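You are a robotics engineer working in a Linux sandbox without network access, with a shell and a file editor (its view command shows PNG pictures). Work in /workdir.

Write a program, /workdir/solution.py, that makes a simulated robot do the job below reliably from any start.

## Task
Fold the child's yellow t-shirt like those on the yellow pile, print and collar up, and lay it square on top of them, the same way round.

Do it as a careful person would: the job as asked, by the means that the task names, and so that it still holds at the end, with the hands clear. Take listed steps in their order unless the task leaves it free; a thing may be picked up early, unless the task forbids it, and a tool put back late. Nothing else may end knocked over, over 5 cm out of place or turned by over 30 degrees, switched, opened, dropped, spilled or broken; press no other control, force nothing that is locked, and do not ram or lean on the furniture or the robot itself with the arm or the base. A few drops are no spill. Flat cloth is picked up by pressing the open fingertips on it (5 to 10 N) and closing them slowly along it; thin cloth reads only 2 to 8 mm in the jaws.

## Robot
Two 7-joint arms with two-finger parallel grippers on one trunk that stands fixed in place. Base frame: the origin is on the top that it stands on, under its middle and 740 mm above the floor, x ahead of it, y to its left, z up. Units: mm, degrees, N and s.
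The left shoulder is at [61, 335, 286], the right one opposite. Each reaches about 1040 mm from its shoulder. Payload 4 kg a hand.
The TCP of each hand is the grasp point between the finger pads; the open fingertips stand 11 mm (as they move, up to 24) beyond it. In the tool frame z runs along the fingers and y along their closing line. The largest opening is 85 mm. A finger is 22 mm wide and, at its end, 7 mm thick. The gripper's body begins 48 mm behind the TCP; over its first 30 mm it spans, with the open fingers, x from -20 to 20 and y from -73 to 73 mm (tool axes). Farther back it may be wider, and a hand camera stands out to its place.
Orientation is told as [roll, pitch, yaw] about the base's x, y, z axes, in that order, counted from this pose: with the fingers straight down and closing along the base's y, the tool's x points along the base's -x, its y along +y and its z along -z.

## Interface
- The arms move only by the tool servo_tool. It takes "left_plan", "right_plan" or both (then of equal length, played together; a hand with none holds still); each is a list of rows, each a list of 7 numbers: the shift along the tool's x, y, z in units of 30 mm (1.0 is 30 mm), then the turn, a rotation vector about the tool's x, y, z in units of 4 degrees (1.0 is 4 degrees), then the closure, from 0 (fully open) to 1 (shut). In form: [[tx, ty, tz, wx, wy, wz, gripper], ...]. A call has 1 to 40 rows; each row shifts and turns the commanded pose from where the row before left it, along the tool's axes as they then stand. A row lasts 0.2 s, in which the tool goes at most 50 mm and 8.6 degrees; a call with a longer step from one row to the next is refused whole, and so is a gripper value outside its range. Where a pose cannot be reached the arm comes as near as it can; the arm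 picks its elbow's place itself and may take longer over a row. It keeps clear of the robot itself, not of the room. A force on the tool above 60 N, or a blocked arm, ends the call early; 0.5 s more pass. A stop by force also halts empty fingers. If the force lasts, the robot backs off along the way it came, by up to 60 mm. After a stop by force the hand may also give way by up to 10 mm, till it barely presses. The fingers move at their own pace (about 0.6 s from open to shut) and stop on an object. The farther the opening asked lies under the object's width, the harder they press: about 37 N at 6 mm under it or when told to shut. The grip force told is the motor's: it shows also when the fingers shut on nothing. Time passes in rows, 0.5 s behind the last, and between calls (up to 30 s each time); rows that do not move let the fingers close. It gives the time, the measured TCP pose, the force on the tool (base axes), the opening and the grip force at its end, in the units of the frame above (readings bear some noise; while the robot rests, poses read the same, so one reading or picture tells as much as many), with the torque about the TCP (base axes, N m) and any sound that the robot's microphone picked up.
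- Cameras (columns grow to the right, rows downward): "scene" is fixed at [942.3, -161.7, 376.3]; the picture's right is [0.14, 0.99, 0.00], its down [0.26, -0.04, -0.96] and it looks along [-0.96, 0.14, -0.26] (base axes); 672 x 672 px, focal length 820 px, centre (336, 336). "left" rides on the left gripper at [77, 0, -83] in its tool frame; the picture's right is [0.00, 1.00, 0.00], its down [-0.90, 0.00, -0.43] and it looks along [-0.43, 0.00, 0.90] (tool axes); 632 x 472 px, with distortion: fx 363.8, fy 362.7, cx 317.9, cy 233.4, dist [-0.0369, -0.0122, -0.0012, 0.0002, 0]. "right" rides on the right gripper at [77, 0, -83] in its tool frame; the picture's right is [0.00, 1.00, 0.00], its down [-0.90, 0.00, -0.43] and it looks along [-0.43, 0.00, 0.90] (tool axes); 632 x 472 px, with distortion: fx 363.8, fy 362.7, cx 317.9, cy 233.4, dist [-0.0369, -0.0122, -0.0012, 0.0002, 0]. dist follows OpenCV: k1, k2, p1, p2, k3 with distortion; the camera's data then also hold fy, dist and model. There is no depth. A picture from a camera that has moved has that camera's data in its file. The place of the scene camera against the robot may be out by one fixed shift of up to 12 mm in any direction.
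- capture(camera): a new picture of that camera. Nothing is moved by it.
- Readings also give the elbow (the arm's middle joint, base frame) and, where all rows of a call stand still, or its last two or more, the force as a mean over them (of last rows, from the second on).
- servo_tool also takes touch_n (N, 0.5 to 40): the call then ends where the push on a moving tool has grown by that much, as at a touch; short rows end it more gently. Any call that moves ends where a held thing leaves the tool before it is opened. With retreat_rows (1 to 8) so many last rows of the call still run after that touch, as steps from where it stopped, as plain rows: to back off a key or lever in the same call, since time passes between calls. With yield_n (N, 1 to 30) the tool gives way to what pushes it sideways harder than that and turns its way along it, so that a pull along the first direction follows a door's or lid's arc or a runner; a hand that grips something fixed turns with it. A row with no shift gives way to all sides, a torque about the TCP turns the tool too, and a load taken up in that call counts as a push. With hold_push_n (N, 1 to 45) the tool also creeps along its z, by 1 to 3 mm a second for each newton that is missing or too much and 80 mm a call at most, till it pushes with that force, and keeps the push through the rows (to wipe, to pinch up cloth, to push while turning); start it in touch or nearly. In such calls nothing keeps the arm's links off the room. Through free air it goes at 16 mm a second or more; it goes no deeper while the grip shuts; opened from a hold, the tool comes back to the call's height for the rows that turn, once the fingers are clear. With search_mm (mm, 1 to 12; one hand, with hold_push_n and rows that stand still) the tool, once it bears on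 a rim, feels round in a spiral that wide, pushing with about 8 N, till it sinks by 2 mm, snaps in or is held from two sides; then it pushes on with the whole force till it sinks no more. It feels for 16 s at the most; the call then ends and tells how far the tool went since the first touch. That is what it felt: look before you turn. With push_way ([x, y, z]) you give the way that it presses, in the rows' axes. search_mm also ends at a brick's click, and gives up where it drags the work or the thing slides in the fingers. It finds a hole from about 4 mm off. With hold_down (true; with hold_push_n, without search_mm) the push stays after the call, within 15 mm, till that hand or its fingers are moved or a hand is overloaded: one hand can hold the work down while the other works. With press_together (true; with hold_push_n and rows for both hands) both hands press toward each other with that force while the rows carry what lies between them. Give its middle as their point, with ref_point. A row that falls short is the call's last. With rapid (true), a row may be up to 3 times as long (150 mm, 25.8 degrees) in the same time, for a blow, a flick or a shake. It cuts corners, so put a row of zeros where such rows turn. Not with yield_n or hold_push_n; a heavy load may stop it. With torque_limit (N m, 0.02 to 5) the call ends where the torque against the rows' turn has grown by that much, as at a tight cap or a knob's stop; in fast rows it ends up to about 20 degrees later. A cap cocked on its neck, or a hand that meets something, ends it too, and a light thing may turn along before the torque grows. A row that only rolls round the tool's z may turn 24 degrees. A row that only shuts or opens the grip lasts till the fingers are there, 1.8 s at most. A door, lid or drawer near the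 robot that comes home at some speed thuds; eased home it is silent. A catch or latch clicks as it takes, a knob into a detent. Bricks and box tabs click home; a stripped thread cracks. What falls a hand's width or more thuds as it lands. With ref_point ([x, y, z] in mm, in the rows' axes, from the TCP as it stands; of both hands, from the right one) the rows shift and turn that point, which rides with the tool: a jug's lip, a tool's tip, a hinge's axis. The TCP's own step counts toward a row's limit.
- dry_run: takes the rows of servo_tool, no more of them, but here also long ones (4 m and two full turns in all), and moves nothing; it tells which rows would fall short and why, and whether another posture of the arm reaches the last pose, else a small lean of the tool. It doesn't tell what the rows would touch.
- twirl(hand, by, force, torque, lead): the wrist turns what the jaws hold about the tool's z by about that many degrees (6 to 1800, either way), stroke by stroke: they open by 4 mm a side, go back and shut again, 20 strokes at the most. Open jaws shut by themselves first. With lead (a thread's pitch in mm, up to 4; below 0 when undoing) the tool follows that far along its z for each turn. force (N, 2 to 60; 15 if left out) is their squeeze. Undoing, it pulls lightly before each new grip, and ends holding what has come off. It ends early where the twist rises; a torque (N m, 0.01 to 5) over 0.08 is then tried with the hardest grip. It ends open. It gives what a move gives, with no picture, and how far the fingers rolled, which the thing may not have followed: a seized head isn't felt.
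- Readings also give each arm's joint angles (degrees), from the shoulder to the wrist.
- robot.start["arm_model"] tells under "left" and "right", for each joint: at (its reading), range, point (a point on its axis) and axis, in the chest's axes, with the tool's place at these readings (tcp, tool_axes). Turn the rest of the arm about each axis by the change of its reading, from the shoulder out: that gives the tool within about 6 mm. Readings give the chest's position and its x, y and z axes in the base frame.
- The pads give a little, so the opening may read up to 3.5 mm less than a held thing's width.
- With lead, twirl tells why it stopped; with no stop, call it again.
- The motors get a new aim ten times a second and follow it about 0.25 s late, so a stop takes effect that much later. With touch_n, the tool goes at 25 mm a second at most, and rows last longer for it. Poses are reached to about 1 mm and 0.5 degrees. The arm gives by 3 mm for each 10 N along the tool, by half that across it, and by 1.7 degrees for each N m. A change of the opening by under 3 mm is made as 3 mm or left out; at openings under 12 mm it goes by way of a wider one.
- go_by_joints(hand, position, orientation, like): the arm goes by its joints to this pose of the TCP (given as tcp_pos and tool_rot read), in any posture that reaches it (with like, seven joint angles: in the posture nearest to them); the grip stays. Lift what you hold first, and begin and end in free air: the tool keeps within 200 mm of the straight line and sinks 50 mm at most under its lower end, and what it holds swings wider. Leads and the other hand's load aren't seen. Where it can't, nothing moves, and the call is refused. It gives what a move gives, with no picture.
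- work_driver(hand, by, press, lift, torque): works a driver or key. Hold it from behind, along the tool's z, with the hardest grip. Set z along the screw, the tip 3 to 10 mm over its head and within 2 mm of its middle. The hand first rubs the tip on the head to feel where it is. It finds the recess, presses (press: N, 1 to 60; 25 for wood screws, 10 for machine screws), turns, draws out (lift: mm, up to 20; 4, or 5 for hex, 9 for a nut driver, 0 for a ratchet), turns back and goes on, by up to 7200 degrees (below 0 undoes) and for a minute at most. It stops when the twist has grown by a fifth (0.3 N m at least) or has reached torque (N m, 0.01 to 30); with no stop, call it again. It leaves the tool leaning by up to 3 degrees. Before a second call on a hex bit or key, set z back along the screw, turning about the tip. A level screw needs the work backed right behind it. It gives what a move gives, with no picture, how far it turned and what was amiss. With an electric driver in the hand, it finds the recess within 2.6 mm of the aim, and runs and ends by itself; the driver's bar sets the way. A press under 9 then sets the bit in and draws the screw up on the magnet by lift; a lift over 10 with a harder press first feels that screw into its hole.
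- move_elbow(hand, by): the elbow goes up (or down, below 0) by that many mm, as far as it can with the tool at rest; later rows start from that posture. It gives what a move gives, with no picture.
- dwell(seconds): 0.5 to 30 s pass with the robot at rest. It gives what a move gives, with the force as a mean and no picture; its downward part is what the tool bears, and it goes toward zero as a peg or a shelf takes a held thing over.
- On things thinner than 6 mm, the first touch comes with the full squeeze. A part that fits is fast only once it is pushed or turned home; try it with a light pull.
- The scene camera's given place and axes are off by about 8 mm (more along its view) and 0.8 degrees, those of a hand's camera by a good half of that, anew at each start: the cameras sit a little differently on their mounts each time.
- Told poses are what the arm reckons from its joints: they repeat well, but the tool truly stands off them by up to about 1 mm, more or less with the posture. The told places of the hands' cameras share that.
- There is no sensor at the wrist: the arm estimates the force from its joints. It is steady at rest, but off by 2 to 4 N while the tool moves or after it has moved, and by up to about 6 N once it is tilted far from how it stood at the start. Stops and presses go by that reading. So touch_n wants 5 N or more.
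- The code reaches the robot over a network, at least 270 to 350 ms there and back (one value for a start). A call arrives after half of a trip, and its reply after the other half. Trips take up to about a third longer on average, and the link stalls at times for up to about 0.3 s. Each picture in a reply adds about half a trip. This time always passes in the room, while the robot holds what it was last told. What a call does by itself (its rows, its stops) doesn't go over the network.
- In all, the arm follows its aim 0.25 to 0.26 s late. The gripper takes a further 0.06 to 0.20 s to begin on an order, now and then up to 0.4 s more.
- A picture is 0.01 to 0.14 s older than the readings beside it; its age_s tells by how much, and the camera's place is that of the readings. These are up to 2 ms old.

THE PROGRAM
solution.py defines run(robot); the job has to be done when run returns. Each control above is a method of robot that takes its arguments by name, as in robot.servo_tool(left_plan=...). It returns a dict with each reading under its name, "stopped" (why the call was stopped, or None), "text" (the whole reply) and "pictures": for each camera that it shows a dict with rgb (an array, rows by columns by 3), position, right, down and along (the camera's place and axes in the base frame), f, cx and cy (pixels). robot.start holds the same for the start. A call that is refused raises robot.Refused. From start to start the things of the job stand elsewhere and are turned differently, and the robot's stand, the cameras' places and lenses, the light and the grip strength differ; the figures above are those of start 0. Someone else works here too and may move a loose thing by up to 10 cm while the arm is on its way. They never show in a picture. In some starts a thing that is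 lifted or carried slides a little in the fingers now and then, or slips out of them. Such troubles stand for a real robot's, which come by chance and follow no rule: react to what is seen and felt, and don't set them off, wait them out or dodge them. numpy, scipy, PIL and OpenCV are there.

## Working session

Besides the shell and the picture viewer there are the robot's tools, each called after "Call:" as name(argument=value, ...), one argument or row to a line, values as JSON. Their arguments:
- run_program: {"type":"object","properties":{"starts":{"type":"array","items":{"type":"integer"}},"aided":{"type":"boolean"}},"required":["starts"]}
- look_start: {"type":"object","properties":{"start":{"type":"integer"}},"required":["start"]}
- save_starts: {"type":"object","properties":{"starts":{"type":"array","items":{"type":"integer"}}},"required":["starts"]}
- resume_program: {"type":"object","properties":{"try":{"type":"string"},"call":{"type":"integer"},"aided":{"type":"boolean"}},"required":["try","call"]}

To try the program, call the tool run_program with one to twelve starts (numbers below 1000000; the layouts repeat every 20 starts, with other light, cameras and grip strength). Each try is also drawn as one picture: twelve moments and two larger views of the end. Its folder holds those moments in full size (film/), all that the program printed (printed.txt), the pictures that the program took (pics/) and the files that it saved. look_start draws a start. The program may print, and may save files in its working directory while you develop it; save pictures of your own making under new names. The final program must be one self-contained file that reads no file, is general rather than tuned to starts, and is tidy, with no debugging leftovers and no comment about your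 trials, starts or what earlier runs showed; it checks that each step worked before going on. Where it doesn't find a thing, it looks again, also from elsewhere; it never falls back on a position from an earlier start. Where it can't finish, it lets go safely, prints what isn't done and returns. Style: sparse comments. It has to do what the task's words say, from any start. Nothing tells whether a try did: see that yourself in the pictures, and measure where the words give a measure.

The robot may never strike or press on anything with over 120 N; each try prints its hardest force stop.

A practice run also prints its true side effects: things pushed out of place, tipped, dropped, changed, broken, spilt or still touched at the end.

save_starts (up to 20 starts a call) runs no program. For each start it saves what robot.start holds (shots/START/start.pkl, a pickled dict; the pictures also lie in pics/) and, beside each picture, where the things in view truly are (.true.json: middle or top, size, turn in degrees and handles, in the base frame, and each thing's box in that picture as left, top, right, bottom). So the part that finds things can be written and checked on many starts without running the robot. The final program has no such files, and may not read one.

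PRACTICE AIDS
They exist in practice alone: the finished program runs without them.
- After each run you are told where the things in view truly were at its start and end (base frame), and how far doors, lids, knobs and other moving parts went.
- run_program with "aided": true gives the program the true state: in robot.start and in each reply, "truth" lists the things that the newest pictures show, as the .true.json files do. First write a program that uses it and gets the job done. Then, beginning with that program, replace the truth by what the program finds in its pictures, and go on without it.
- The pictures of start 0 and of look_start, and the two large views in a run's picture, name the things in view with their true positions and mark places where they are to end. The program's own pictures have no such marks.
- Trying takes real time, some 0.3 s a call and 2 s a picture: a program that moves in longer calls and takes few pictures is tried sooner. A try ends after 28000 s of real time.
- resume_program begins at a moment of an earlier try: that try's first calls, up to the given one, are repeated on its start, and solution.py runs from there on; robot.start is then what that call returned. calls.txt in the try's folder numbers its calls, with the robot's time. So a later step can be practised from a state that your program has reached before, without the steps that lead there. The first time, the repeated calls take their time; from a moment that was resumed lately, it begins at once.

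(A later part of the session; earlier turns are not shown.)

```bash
                       tips_at(points[h] + way * brush - UP * dip, R[h], width),
                       tips_at(points[h] + way * (brush + 10) + UP * 35, R[h], width)] for h in points})

    def withdraw(self):
        """Opens what is shut and lifts the hands clear."""
        shut = {h: [self.shifted(h, UP * 3, closure(35))] * 2 for h in HANDS if self.aim[h][2] > closure(15)}
        if shut:
            self.move(shut)
        low = {h: [self.shifted(h, UP * (170 - self.aim[h][0][2]))] for h in HANDS if self.aim[h][0][2] < 150}
        if low:
            self.move(low)


# ---------------------------------------------------------------- vision

def camera_pose(picture, fix):
    axes = np.stack([picture["right"], picture["down"], picture["along"]], 1)
    return picture["position"] + axes @ fix[:3], axes @ Rotation.from_rotvec(fix[3:], degrees=True).as_matrix()


def from_above(picture, z, fix):
    """The picture laid onto the level z at 1 mm a pixel; black where the camera does not see."""
    position, axes = camera_pose(picture, fix)
    rays = (np.dstack([GRID, np.full(GRID.shape[:2], z)]) - position) @ axes
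    depth = np.maximum(rays[..., 2], 1)
    x, y = rays[..., 0] / depth, rays[..., 1] / depth
    k1, k2, p1, p2, k3 = picture.get("dist", np.zeros(5))
    r2 = np.minimum(x * x + y * y, 2)
    scale = 1 + r2 * (k1 + r2 * (k2 + r2 * k3))
    u = picture["cx"] + picture["f"] * (x * scale + 2 * p1 * x * y + p2 * (r2 + 2 * x * x))
    v = picture["cy"] + picture.get("fy", picture["f"]) * (y * scale + p1 * (r2 + 2 * y * y) + 2 * p2 * x * y)
    u[r2 >= 2] = -9
    rgb = cv2.GaussianBlur(np.ascontiguousarray(picture["rgb"]), (0, 0), 0.7)
    return cv2.remap(rgb, u.astype(np.float32), v.astype(np.float32), cv2.INTER_LINEAR)


def colours(image):
    """Masks of the yellow cloth with its red print, of the print alone, and of the grey table."""
    r, g, b = np.moveaxis(image.astype(np.float32) + 1, -1, 0)
    warm = (b < 0.72 * g) & (r > 35)
    cloth_tone = np.median((g / r)[warm]) if warm.any() else 0.8
    printed = (g < 0.85 * cloth_tone * r) & (r > 45)
    grey = (b > 0.8 * g) & (g > 0.8 * r) & (g > 8)
    table_tone = np.median(g[grey]) if grey.any() else 0
    return warm | printed, printed, grey & (g > 0.45 * table_tone)


def table_end(picture, fix):
    """x of the table's far edge at y = 0, and its slope."""
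    grey = colours(from_above(picture, 0, fix))[2]
    labels, count = ndimage.label(ndimage.binary_opening(grey, np.ones((5, 5))))
    if not count:
        raise CannotFinish("the table was not seen")
    table = labels == np.bincount(labels[labels > 0]).argmax()
    columns = [j for j in range(0, table.shape[1], 4) if table[:, j].sum() > 20]
    ends = np.array([np.flatnonzero(table[:, j])[-1] for j in columns]) + GRID_ORIGIN[0]
    ys = np.array(columns) + GRID_ORIGIN[1]
    lines = [(x, s) for s in np.arange(-0.15, 0.15, 0.005) for x in np.unique(np.round(ends - s * ys))]
    return max(lines, key=lambda line: np.sum(np.abs(ends - line[0] - line[1] * ys) < 2))


def profile(out, across, low, high):
    """How far an outline reaches in each narrow band between low and high."""
    bands = [(c, out[np.abs(across - c) <= 2]) for c in np.arange(low, high, 4)]
    found = np.array([(c, values.max()) for c, values in bands if len(values)])
    if len(found) < 4:
        raise Trouble("a garment's outline has no straight edges")
    return found.T


class View:
    """A hand camera's picture laid onto the level z, without what lies past the table's end."""

    def __init__(self, picture, fix, z, table):
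        self.picture, self.fix, self.z = picture, fix, z
        self.image = from_above(picture, z, fix)
        position, _ = camera_pose(picture, fix)
        ground = position[:2] + (GRID - position[:2]) * position[2] / (position[2] - z)
        on_table = ground[..., 0] <= table[0] + table[1] * ground[..., 1] + 1
        self.cloth, self.printed, self.grey = colours(self.image * on_table[..., None])

    def patches(self):
        labels, count = ndimage.label(ndimage.binary_opening(self.cloth, np.ones((7, 7))))
        areas = np.bincount(labels.ravel())
        return [Patch(ndimage.binary_fill_holes(labels == i), self) for i in range(1, count + 1) if areas[i] > 6000]

    def find_again(self, patch):
        """The turn (about its middle) and shift that the patch has had since it was seen; None if it lies still."""
        steps = np.arange(-120, 121, 4)
        shifts = np.stack(np.meshgrid(steps, steps), -1).reshape(-1, 2)
        angles = np.arange(-30, 31, 3)

        def sample(mask, offset, angle):
            points = (patch.outline + offset * patch.normal - patch.middle)[::8] @ turn(UP, angle)[:2, :2].T
            cells = np.rint(points + patch.middle + shifts[:, None] - GRID_ORIGIN)
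            return ndimage.map_coordinates(mask, np.moveaxis(cells, -1, 0), order=0)

        score = np.array([np.sum(sample(self.cloth, -8, t) & sample(self.grey, 8, t), 1) for t in angles])
        in_place = score[np.abs(angles) <= 3][:, np.linalg.norm(shifts, axis=1) < 7].max()
        if in_place >= 0.7 * score.max():
            return None
        best = np.argwhere(score >= 0.93 * score.max())
        return np.median(angles[best[:, 0]]), np.median(shifts[best[:, 1]], 0)


class Patch:
    """A garment seen from above, with a frame in the middle of its straight end (hem or fold)."""

    def __init__(self, mask, view):
        contour = max(cv2.findContours(mask.astype(np.uint8), cv2.RETR_EXTERNAL, cv2.CHAIN_APPROX_NONE)[0], key=len)
        points = ndimage.gaussian_filter1d(contour[:, 0, ::-1].astype(float), 2, axis=0, mode="wrap") + GRID_ORIGIN
        tangent = np.roll(points, -5, 0) - np.roll(points, 5, 0)
        normal = tangent[:, ::-1] * [1, -1] / np.maximum(np.linalg.norm(tangent, axis=1), 1e-6)[:, None]
        self.view = view
        self.area = mask.sum()
        self.middle = GRID[mask].mean(0)
        self.normal = normal * np.sign(np.sum((points - self.middle) * normal))
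        self.outline = points + 0.5 * self.normal
        self.print_points = GRID[view.printed & ndimage.binary_erosion(mask, iterations=12)]
        self.frame = self.a = self.b = self.width = self.length = None

    def outline_with(self, fix):
        """Where the outline lies if the camera sits on its mount as fix says."""
        view = self.view
        position, axes = camera_pose(view.picture, view.fix)
        rays = (np.column_stack([self.outline, np.full(len(self.outline), view.z)]) - position) @ axes
        position, axes = camera_pose(view.picture, fix)
        rays = rays @ axes.T
        return (position + rays * (view.z - position[2]) / rays[:, 2:])[:, :2]

    def square(self, heading):
        """Fits the straight end that faces about along heading, and the sides next to it."""
        grain = np.angle(np.sum((self.normal @ [1, 1j]) ** 4), deg=True) / 4
        F = Frame(self.middle, heading + (grain - heading + 45) % 90 - 45)
        for _ in range(3):
            a, b = F.local(self.outline)
            low, high = max(a.min() + 50, a.max() - 190), a.max() - 20
            left, right = (stats.theilslopes(*profile(s * b, a, low, high)[::-1])[:2] for s in (1, -1))
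            sides = [s * (line[1] + line[0] * (low + high) / 2) for s, line in ((1, left), (-1, right))]
            end = stats.theilslopes(*profile(a, b, sides[1] + 15, sides[0] - 15)[::-1])[:2]
            slope = (left[0] - right[0] - 2 * end[0]) / 4
            mid = np.mean(sides)
            reach = end[1] + end[0] * mid
            F = Frame(F.at(reach, mid + slope * (reach - (low + high) / 2)), F.yaw + np.degrees(np.arctan(slope)))
        self.frame, self.width = F, sides[0] - sides[1]
        self.a, self.b = F.local(self.outline)
        self.length = -self.a.min()
        return self

    def centre(self):
        return self.frame.ahead(-self.length / 2)

    def end_at(self, b):
        return np.median(profile(self.a, self.b, b - 10, b + 10)[1])

    def side_at(self, side, a):
        return np.median(profile(side * self.b, self.a, a - 10, a + 10)[1])

    def has_print(self):
        return len(self.print_points) > 0.025 * self.area

    def print_box(self, F):
        """Middle and size of the print in the axes of F."""
        low, high = np.percentile(F.local(self.print_points), [1, 99], axis=1)
        return (low + high) / 2, high - low

    def seam_at(self, heading):
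        """Strength of the darkest line along the end that faces heading."""
        F = self.square(heading).frame
        a, b = np.mgrid[-55:-8, -45:45]
        cells = np.moveaxis(F.at(a[..., None], b[..., None])[..., :2] - GRID_ORIGIN, -1, 0)
        lines = ndimage.gaussian_laplace(np.log(self.view.image[..., 1] + np.float32(5)), 1.5)
        return np.median(ndimage.uniform_filter1d(ndimage.map_coordinates(lines, cells, order=1), 15).max(0))

    def fold_heading(self, expected):
        """A packet's fold is the end without the seams of hem and collar."""
        turned = self.seam_at(expected) > max(0.01, 3 * self.seam_at(expected + 180))
        return (expected + 180 * turned + 90) % 360 - 90


def mount_error(reference, patches, same_camera):
    """Shift and turn of a camera on its mount that bring its outlines of one flat thing onto the reference."""
    def outlines(fix):
        first = reference.outline_with(fix) if same_camera else reference.outline
        return first, [patch.outline_with(fix) for patch in patches]

    def gaps(fix, pairs):
        first, others = outlines(fix)
        across = [np.sum((points[i] - first[j]) * reference.normal[j], 1) for points, (i, j) in zip(others, pairs)]
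        return np.concatenate(across + [fix / [3, 3, 5, 0.3, 0.3, 0.4]])

    fix = NO_FIX
    for limit in (20, 8, 4):
        first, others = outlines(fix)
        pairs = []
        for points, patch in zip(others, patches):
            distance, nearest = spatial.cKDTree(first).query(points)
            alike = np.sum(patch.normal * reference.normal[nearest], 1) > 0.9
            good = np.flatnonzero((distance < limit) & alike)[::4]
            pairs.append((good, nearest[good]))
        fix = optimize.least_squares(gaps, fix, args=(pairs,), loss="soft_l1").x
    matched = pairs and all(len(good) > 50 for good, _ in pairs)
    if not matched or np.abs(fix[:3]).max() > 20 or np.abs(fix[3:]).max() > 2:
        raise Trouble("the views of the shirt do not agree")
    return fix


class Eyes:
    def __init__(self, arms):
        self.arms = arms
        self.fix = dict.fromkeys(HANDS, NO_FIX)
        self.table = None

    def table_x(self, y):
        return self.table[0] + self.table[1] * y

    def view(self, hand, z):
        picture = self.arms.robot.capture(camera=hand)["pictures"][hand]
        if self.table is None:
            self.table = table_end(picture, self.fix[hand])
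        return View(picture, self.fix[hand], z, self.table)

    def look(self, hand, spot, height, z, yaw=None):
        """A view straight down onto spot."""
        yaw = (45 if hand == "left" else 0) if yaw is None else yaw
        self.arms.rest([h for h in HANDS if h != hand])
        self.arms.move({hand: [(Frame(spot, yaw).at(35, 0, height), tool(yaw, 25), 0.0)]})
        return self.view(hand, z)

    def find(self, name, hand, spot, height, z, fits):
        """The patch nearest to spot that fits, seen from right above it."""
        spot = np.array(spot[:2], float)
        for offset in ([0, 0], [0, -110], [0, 110], [-70, 0], [50, 0]):
            place = spot + offset
            for _ in range(3):
                found = [p for p in self.look(hand, place, height, z).patches() if fits(p)]
                if not found:
                    break
                patch = min(found, key=lambda p: np.linalg.norm(p.middle - spot))
                if np.linalg.norm(patch.middle - place) < 70 or np.linalg.norm(patch.middle + [50, 0] - place) < 50:
                    return patch
                place = patch.middle + [20, 0]
        raise CannotFinish(f"the {name} was not found")

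    def calibrate(self, shirt):
        """Finds how both hand cameras sit on their mounts, from more views of the flat shirt."""
        def same(view):
            return [patch for patch in view.patches() if patch.area > 50000]

        x, y = shirt.middle
        others = same(self.look("right", [x + 110, y - 70], 170, 3, 0))
        others += same(self.look("right", [x + 30, y - 30], 320, 3, -90))
        self.fix["right"] = mount_error(shirt, others, True)
        self.table = table_end(shirt.view.picture, self.fix["right"])
        shirt.outline = shirt.outline_with(self.fix["right"])
        self.arms.rest()
        self.fix["left"] = mount_error(shirt, same(self.look("left", [x + 70, y + 150], 290, 3)), False)


# ---------------------------------------------------------------- the job

class Job:
    def __init__(self, robot):
        self.arms = Arms(robot)
        self.eyes = Eyes(self.arms)
        self.shirt = self.pile = None
        self.spot = np.array([340.0, 0.0])  # where the shirt is expected,
        self.heading = 0.0  # and which way its hem or fold faces
        self.half_width = self.full_length = self.crease = None
        self.folded = False
        self.packet_length = None
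        self.target = None  # the pile's frame, once the shirt lies on it

    # -- looking

    def survey(self):
        self.arms.rest()
        shirt = self.eyes.find("shirt", "right", self.spot, 335, 3, lambda p: p.area > 70000 and not p.has_print())
        self.eyes.calibrate(shirt)
        shirt.square(0)
        if shirt.a[np.abs(shirt.b).argmax()] > -shirt.length / 2:
            raise CannotFinish("the shirt does not lie with its collar toward the robot")
        self.half_width, self.full_length = shirt.width / 2, shirt.length
        self.spot = shirt.centre().origin + [30, 0, 0]
        self.see_pile([350, shirt.middle[1] + 320])
        self.crease = self.pile.width / 2 - 2

    def see_pile(self, spot):
        pile = self.eyes.find("pile", "left", spot, 290, 30, lambda p: p.has_print() and 15000 < p.area < 50000)
        if pile.print_box(pile.square(0).centre())[0][0] < 0:
            raise CannotFinish("the pile's collars do not point toward the robot")
        self.pile = pile

    def see_shirt(self):
        height, z = (260, 13) if self.folded else (335, 3)
        shirt = self.eyes.find("shirt", "right", self.spot, height, z, lambda p: p.area > 15000 and not p.has_print())
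        shirt.square(shirt.fold_heading(self.heading) if self.folded else self.heading)
        self.shirt, self.heading = shirt, shirt.frame.yaw
        self.spot = shirt.centre().origin + [0 if self.folded else 30, 0, 0]
        if self.folded and shirt.length > 0.85 * self.full_length:
            self.folded, self.packet_length = False, None
            raise Trouble("the hem has fallen back")
        if not self.folded and self.table_left() > 10:
            self.full_length = max(self.full_length, shirt.length)

    def table_left(self):
        """Room between the shirt and the table's end."""
        x, y = self.shirt.outline.T
        return (self.eyes.table_x(y) - x).min()

    def make_sure_unmoved(self, hand):
        if self.eyes.view(hand, self.shirt.view.z).find_again(self.shirt):
            raise Trouble("the shirt was moved")

    def centre_line(self):
        """Frame at the hem, on the line from the middle of the neck to the middle of the open shirt's hem."""
        shirt = self.shirt
        neck = shirt.b[shirt.a < 9 - shirt.length]
        neck = (neck.min() + neck.max()) / 2
        guesses = [0] + [side * (shirt.side_at(side, -25) - self.half_width) for side in (1, -1)]
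        hem = min(guesses, key=lambda b: abs(b - neck))
        hem = hem if abs(hem - neck) < 18 else neck
        return Frame(shirt.frame.at(0, hem), shirt.frame.yaw + np.degrees(np.arctan2(hem - neck, shirt.length)))

    def loose_edges(self, side):
        """For each hand, the place (a, b) on the edge where that side still lies outside its crease."""
        a, b = self.centre_line().local(self.shirt.outline)
        b = b * side
        sleeve, hem = HANDS[::side]
        tip = np.argmax(np.where(a < -0.5 * self.shirt.length, b, 0))
        corner = np.argmax(np.where(a > -0.15 * self.shirt.length, b + 0.15 * a, -np.inf))
        hem_end = a[(b > b[corner] - 35) & (b < b[corner] - 15)].max(initial=a[corner])
        along = min(a[corner], hem_end - 20)
        edges = {sleeve: (a[tip] + 2, b[tip]), hem: (along, np.median(profile(b, a, along - 10, along + 10)[1]))}
        return {h: edge for h, edge in edges.items() if edge[1] > self.crease + (26 if h == sleeve else 18)}

    # -- handling

    def grasp(self, points, R, bite, inward, height, thickness, via):
        self.arms.rest()
        self.arms.move({h: [tips_at(points[h] + via[h] + UP * 110, R[h], bite + 8, inward),
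                            tips_at(points[h] + UP * 55, R[h], bite + 8, inward)] for h in points})
        self.make_sure_unmoved("right" if "right" in points else "left")
        self.arms.pinch(points, R, bite, inward, height, thickness)

    def grasp_end(self, way, bite, pitch, height, thickness):
        """Takes the straight end, which faces away from the robot (way 1) or toward it (-1), by its corners.
        Returns its frame, pointing away from the robot, and half the distance between the hands."""
        shirt = self.shirt
        F = Frame(shirt.frame.origin, shirt.frame.yaw - 180 * (way < 0))
        span = max(HALF_SPAN, shirt.width / 2 - 24)
        points = {h: F.at(way * (shirt.end_at(way * SIDE[h] * span) - bite), SIDE[h] * span) for h in HANDS}
        self.grasp(points, facing(points, F, pitch), bite, -way * F.a, dict.fromkeys(HANDS, height), thickness,
                   {h: SIDE[h] * F.b * 70 + F.a * 20 for h in HANDS})
        return F, span

    def press_and_slide(self, point, R, by, shift):
        """Presses the open fingertips on the shirt, turns it about them and shifts it."""
        arms = self.arms
        arms.move({"right": [tips_at(point + UP * 100, R, 85)]})
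        self.make_sure_unmoved("right")
        height = arms.touch("right", point, R, 35) - 1
        if height > 22:
            raise Trouble("the fingers did not land on the shirt")
        point = point + UP * height
        way = [tips_at(point, turn(UP, t) @ R, 85) for t in np.linspace(0, by, int(abs(by) / 6) + 2)]
        self.spot, self.heading = self.spot + shift, self.heading + by
        arms.move({"right": way + [tips_at(point + shift, way[-1][1], 85)]}, step=15)
        arms.move({"right": [arms.shifted("right", UP * 40), arms.shifted("right", UP * 130)]}, step=30)
        arms.rest(["right"])

    def draw_back(self, attempt):
        """Draws a shirt that reaches the table's end toward the robot by its neck."""
        shirt = self.shirt
        F = self.centre_line()
        point = F.at(65 - shirt.length, 0)
        distance = min(self.full_length - shirt.length + 30 + 15 * attempt, point[0] - 120)
        if distance < 10:
            raise CannotFinish("the shirt has no room on the table")
        R, _ = upright("right", point - F.a * distance, F)
        self.press_and_slide(point, R, 0, -F.a * distance)

    def fold_side(self, side, attempt):
        arms, F, edges = self.arms, self.centre_line(), self.loose_edges(side)
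        sleeve = HANDS[::side][0]
        inward, bite = -side * F.b, SIDE_BITE + 3 * attempt
        points = {h: F.at(a, side * (b - bite)) for h, (a, b) in edges.items()}
        R, pitch = {}, {}
        for h in edges:
            R[h], pitch[h] = upright(h, points[h], F, -4 * side)
        self.grasp(points, R, bite, inward, {h: 0.5 * (h == sleeve) - 0.4 * attempt for h in edges}, 0.6,
                   {h: F.a * 40 * (h == sleeve) for h in edges})

        # The far side is left room for the fingers by drawing the shirt away from the pile.
        gap = spatial.cKDTree(self.pile.outline).query(self.shirt.outline)[0].min()
        draw = -inward * max(0, 50 - gap) * (side < 0 and len(edges) == 2)
        path = [({h: points[h] + draw + UP * 5 for h in edges}, R)]
        for t in np.linspace(0, 1, 13)[1:]:
            points, R = {}, {}
            for h, (a, b) in edges.items():
                crease, slack, low = (self.crease, 16, 14 + 2 * side) if h == sleeve else (self.crease - TAPER, 5, 12)
                radius = b - bite - crease
                points[h] = draw + F.at(a - radius * (1 - np.cos(np.pi * t)) * TAPER / 300,
                                        side * (crease + radius * np.cos(np.pi * t) + slack * t),
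                                        4 + 0.55 * max(radius, 0) * np.sin(np.pi * t) + (low - 4) * min(1, 3 * t))
                R[h], _ = upright(h, points[h], F, -4 * side * (1 - t), pitch[h] * (1 - t))
            path.append((points, R))
        arms.carry(path, 35, no_return=0.45)
        arms.let_go(points, R, inward)
        arms.move({h: [arms.shifted(h, UP * 100 + (F.a * 20 - inward * 90 if h == sleeve else inward * 150))]
                   for h in edges})

    def fold_half(self, attempt):
        arms, length, bite = self.arms, self.shirt.length, HEM_BITE + 3 * attempt
        F, span = self.grasp_end(1, bite, 8, 2 - 0.5 * attempt, 1)

        # The strip is first drawn outward, so that the hands can stay upright over the collar.
        chest = self.pile.length + 8
        fold_x = min(460, self.eyes.table_x(F.origin[1]) - 35)
        draw = max(15, fold_x - F.at(chest - 15 - length, 0)[0])
        crease, radius = draw + chest - length, length - chest - bite
        self.spot = self.spot + F.a * draw / 2
        arms.carry([holding(F.ahead(draw * t - bite), span, 15, 8) for t in (0.2, 0.6, 1)], 35)
        path = [holding(F.ahead(crease + radius * np.cos(np.pi * t) + 14 * t), span,
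                        15 + 0.65 * radius * np.sin(np.pi * t) + 3 * t, 8 * (1 - t))
                for t in np.linspace(0, 1, 15)[1:]]
        arms.carry(path, 35, no_return=0.45)
        self.spot, self.folded = F.at(crease - chest / 2, 0), True
        arms.let_go(*path[-1], -F.a)
        arms.move({h: [arms.shifted(h, F.a * 80 + SIDE[h] * F.b * 70 + UP * 110)] for h in HANDS})

    def lifting_place(self):
        """Where the middle of the packet's fold should lie for both hands to reach it well."""
        y = min(0, self.pile.outline[:, 1].min() - self.shirt.width / 2 - 45)
        return np.array([min(340, self.eyes.table_x(y) - self.packet_length + 25), y, 0])

    def ready_to_lift(self):
        F = self.shirt.frame
        off = F.origin - self.lifting_place()
        return abs(F.yaw - 180) < 12 and -25 < off[0] < 60 and abs(off[1]) < 35

    def turn_round(self, attempt):
        """Turns the packet's fold toward the robot and slides it to the lifting place."""
        F = self.shirt.frame
        middle = F.at(-self.packet_length / 2, 0)
        goal = self.lifting_place() + [self.packet_length / 2 + 5, 0, 0]
        by = (180 - F.yaw + 270) % 360 - 270
        by += np.clip(by / 20, -3, 3)
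        start = np.clip(0, -200 - by, 0) if by < -100 else -60
        self.press_and_slide(middle, tool(start), by, goal - middle)

    def pile_height(self):
        self.see_pile(self.pile.middle)
        F = self.pile.frame
        point = F.at(-0.35 * self.pile.length, 0)
        top = self.arms.touch("left", point, upright("left", point + UP * 35, F)[0], 75)
        self.arms.withdraw()
        if top < 12:
            raise Trouble("the fingers did not land on the pile")
        return top

    def lay_on_pile(self, attempt):
        arms, top = self.arms, self.pile_height()
        bite, lean = FOLD_BITE + 3 * attempt, -11
        F, span = self.grasp_end(-1, bite, lean, 7 - attempt, 4.5 - attempt)
        hang = self.packet_length + 8 - 0.7 * bite
        collar = -self.packet_length / 2 - 13

        def drag_on(G):
            return next((d for d in range(DRAG, 15, -2) if not crowded(pair(G.ahead(collar - d), span), G, 30)), 15)

        def swing(start, end):
            return [holding(start.toward(end, t * t * (3 - 2 * t)), span, top + hang + 20, 0)
                    for t in np.linspace(0, 1, 15)]

        path = [holding(F.ahead(bite + 0.7 * hang * (1 - np.cos(t * np.pi / 2))), span,
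                        12 + (hang - 10) * np.sin(t * np.pi / 2), lean * (1 - t)) for t in np.linspace(0, 1, 8)[1:]]
        G = self.pile.centre()
        over = G.ahead(collar - drag_on(G))
        arms.carry(path + swing(F.ahead(bite + 0.7 * hang), over), 30)
        moved = self.eyes.view("right", self.pile.view.z).find_again(self.pile)
        if moved:
            G = Frame(G.origin[:2] + moved[1], G.yaw + moved[0])
            arms.carry(swing(over, G.ahead(collar - drag_on(G))), 30, no_return=-1)

        # The collar comes down short of its place, and is drawn in so that both halves lie taut.
        drag, path = drag_on(G), []
        for t in np.linspace(0, 1, 15):
            forward = 0.9 * t + 0.1 * np.sin(t * np.pi / 2)
            high = 0.9 * (1 - t) + 0.1 * np.cos(t * np.pi / 2)
            path.append(holding(G.ahead(collar + hang * forward - drag * (1 - t)), span,
                                top + hang * high + 16 * t - 0.7 * drag * (1 - t), 20 * t))
        self.target = G
        arms.carry(path, 25, no_return=-1)
        arms.let_go(*path[-1], G.a, brush=30, dip=0, width=30)
        arms.move({h: [arms.shifted(h, SIDE[h] * G.b * 50 + UP * 110 - G.a * 30)] for h in HANDS})

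    # -- the course of the work

    def check_packet(self):
        shirt = self.shirt
        if self.table_left() > 14 or self.packet_length is None:
            self.packet_length = shirt.length
        box = np.ptp(shirt.a) * np.ptp(shirt.b)
        if abs(self.packet_length - self.pile.length) > 45 or abs(shirt.width - self.pile.width) > 40 \
                or shirt.area < 0.7 * box:
            raise CannotFinish("it has fallen into a heap that the hands cannot straighten")

    def check_pile(self):
        G, pile = self.target, self.pile
        stack = self.eyes.find("pile", "left", G.origin, 290, 48, Patch.has_print)
        a, b = G.local(stack.outline)
        near = np.abs(b) < pile.width
        beyond = max(np.abs(a[near]).max() - pile.length / 2, np.abs(b[a < 0.4 * pile.length]).max() - pile.width / 2)
        if beyond > 30:
            raise CannotFinish(f"it lies on the pile, but {beyond:.0f} mm past its edge")
        (middle, size), (model_middle, model_size) = stack.print_box(G), pile.print_box(pile.centre())
        if np.any(np.abs(middle - model_middle) > [45, 25]) or np.any(np.abs(size / model_size - 1.1) > 0.2):
            raise CannotFinish("it lies on the pile, but its print does not show smooth in the middle")

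    def next_step(self):
        if self.folded:
            self.check_packet()
            if not self.ready_to_lift():
                return "turning the packet round", self.turn_round
            return "laying it on the pile", self.lay_on_pile
        draw_back = "drawing it back from the table's end", self.draw_back
        if self.shirt.length < self.full_length - 15 and self.table_left() < 5:
            return draw_back
        if self.shirt.length < self.full_length - 45:
            raise CannotFinish("it has fallen into a heap that the hands cannot straighten")
        for side, name in ((-1, "right"), (1, "left")):
            if self.loose_edges(side):
                return f"folding the {name} side in", partial(self.fold_side, side)
        return draw_back if self.table_left() < 5 else ("folding the hem up", self.fold_half)

    def work(self):
        """Looks, does the step that the shirt calls for, and looks again."""
        attempts = {}
        while self.target is None:
            name = "looking at it"
            try:
                if self.crease is None:
                    self.survey()
                self.see_shirt()
                name, step = self.next_step()
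                step(attempts.get(name, 0))
            except Trouble as trouble:
                print(f"While {name}: {trouble}.")
                self.arms.withdraw()
                self.arms.rest()
            attempts[name] = attempts.get(name, 0) + 1
            if attempts[name] >= 4 and self.target is None:
                raise CannotFinish(f"{name} did not work")
        self.check_pile()


def run(robot):
    job = Job(robot)
    try:
        job.work()
        print("The shirt lies folded on the pile.")
    except (Trouble, CannotFinish) as reason:
        print(f"Not done: the shirt is not folded square on the pile ({reason}).")
    try:
        job.arms.withdraw()
        job.arms.rest()
    except Trouble as trouble:
        print(f"The hands could not go back to rest: {trouble}.")
E
cat > dev/hook.py <<'E'


import os
def log(*a): print(*a, file=open("log.txt", "a"))
def number(): return int(os.getcwd().split("start")[-1].split("_")[0])
V = dict(drop=None)
def say(s, tag):
    r = s.now
    log(f"[{tag}] t={r['t']}")
    for h in HANDS:
        log("   ", h, r[h+"_tcp_pos"], r[h+"_tool_rot"], "F", r[h+"_wrist_force"], "w", r[h+"_gripper_width"], r[h+"_grip_force"], "J", r[h+"_joint angles"])
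    for x in r.get("truth") or []:
        if x["name"] == "yellow t-shirt": log("T", tag, x)
def after(cls, name, fn):
    old = getattr(cls, name)
    def new(self, *a, **k):
        r = None
        try:
            r = old(self, *a, **k); return r
        finally:
            try: fn(self, r, *a)
            except Exception as e: log("HOOK", name, repr(e))
    setattr(cls, name, new)
after(Arms, "pinch", lambda s, r, *a: say(s, "shut"))
after(Arms, "carry", lambda s, r, *a: say(s, "carried"))
after(Arms, "touch", lambda s, r, *a: log("TOUCH", r))
after(Arms, "move", lambda s, r, *a: ("out of reach" in s.now["text"] or s.now["stopped"] and not r) and log("SHORT", s.now["stopped"], [l for l in s.now["text"].splitlines() if "reach" in l]))
after(View, "find_again", lambda s, r, *a: r and log("MOVED", r))
after(Eyes, "calibrate", lambda s, r, *a: log("FIX", [f.round(1).tolist() for f in s.fix.values()], s.table))
after(Job, "see_pile", lambda s, r, *a: log("PILE", s.pile.centre().origin.round(1), round(s.pile.frame.yaw, 1), round(s.pile.length), round(s.pile.width)))
after(Job, "see_shirt", lambda s, r: (log("SHIRT", s.folded, s.shirt.frame.origin.round(1), round(s.heading, 1), round(s.shirt.length), round(s.shirt.width), round(s.shirt.area / np.ptp(s.shirt.a) / np.ptp(s.shirt.b), 2), "left", round(s.table_left())), say(s.arms, "seen")))
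after(Job, "next_step", lambda s, r: log("STEP", r[0], [] if s.folded else [{h: np.round(e).tolist() for h, e in s.loose_edges(k).items()} for k in (-1, 1)]))
after(Job, "check_pile", lambda s, r: say(s.arms, "end"))
CARRIES = [0]
_carry, _move = Arms.carry, Arms.move
def carry(self, path, step, **k):
    CARRIES[0] += 1
    if V["drop"] and V["drop"][0] == CARRIES[0]:
        _, hands, share = V["drop"]
        def move(ways, step):
            del self.move
            n = int(len(path) * share)
            _move(self, {h: w[:n] + [p[:2] + (closure(20) if h in hands else 1.0,) for p in (w[n - 1], w[n - 1], w[n])] for h, w in ways.items()}, step)
            raise Trouble("test drop")
        self.move = move
    return _carry(self, path, step, **k)
Arms.carry = carry
_run = run
def run(robot):
    var = VAR.get(number(), {}); log(var)
    V.update(var); globals().update({k: v for k, v in var.items() if k.isupper()})
    _run(robot)
E
cat > dev/var.py <<'E'
VAR = {21: dict(drop=(1, ["left"], 0.35)), 22: dict(drop=(2, ["left"], 0.7)), 28: dict(drop=(2, ["right"], 0.6)),
       23: dict(drop=(4, ["right"], 0.2)), 24: dict(drop=(4, ["left"], 0.55)), 25: dict(drop=(3, ["left"], 0.7)),
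       29: dict(drop=(6, ["left"], 0.5))}
E
sh dev/build.sh; awk 'length>120' dev/main.py
```

```text
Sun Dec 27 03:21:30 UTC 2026
```

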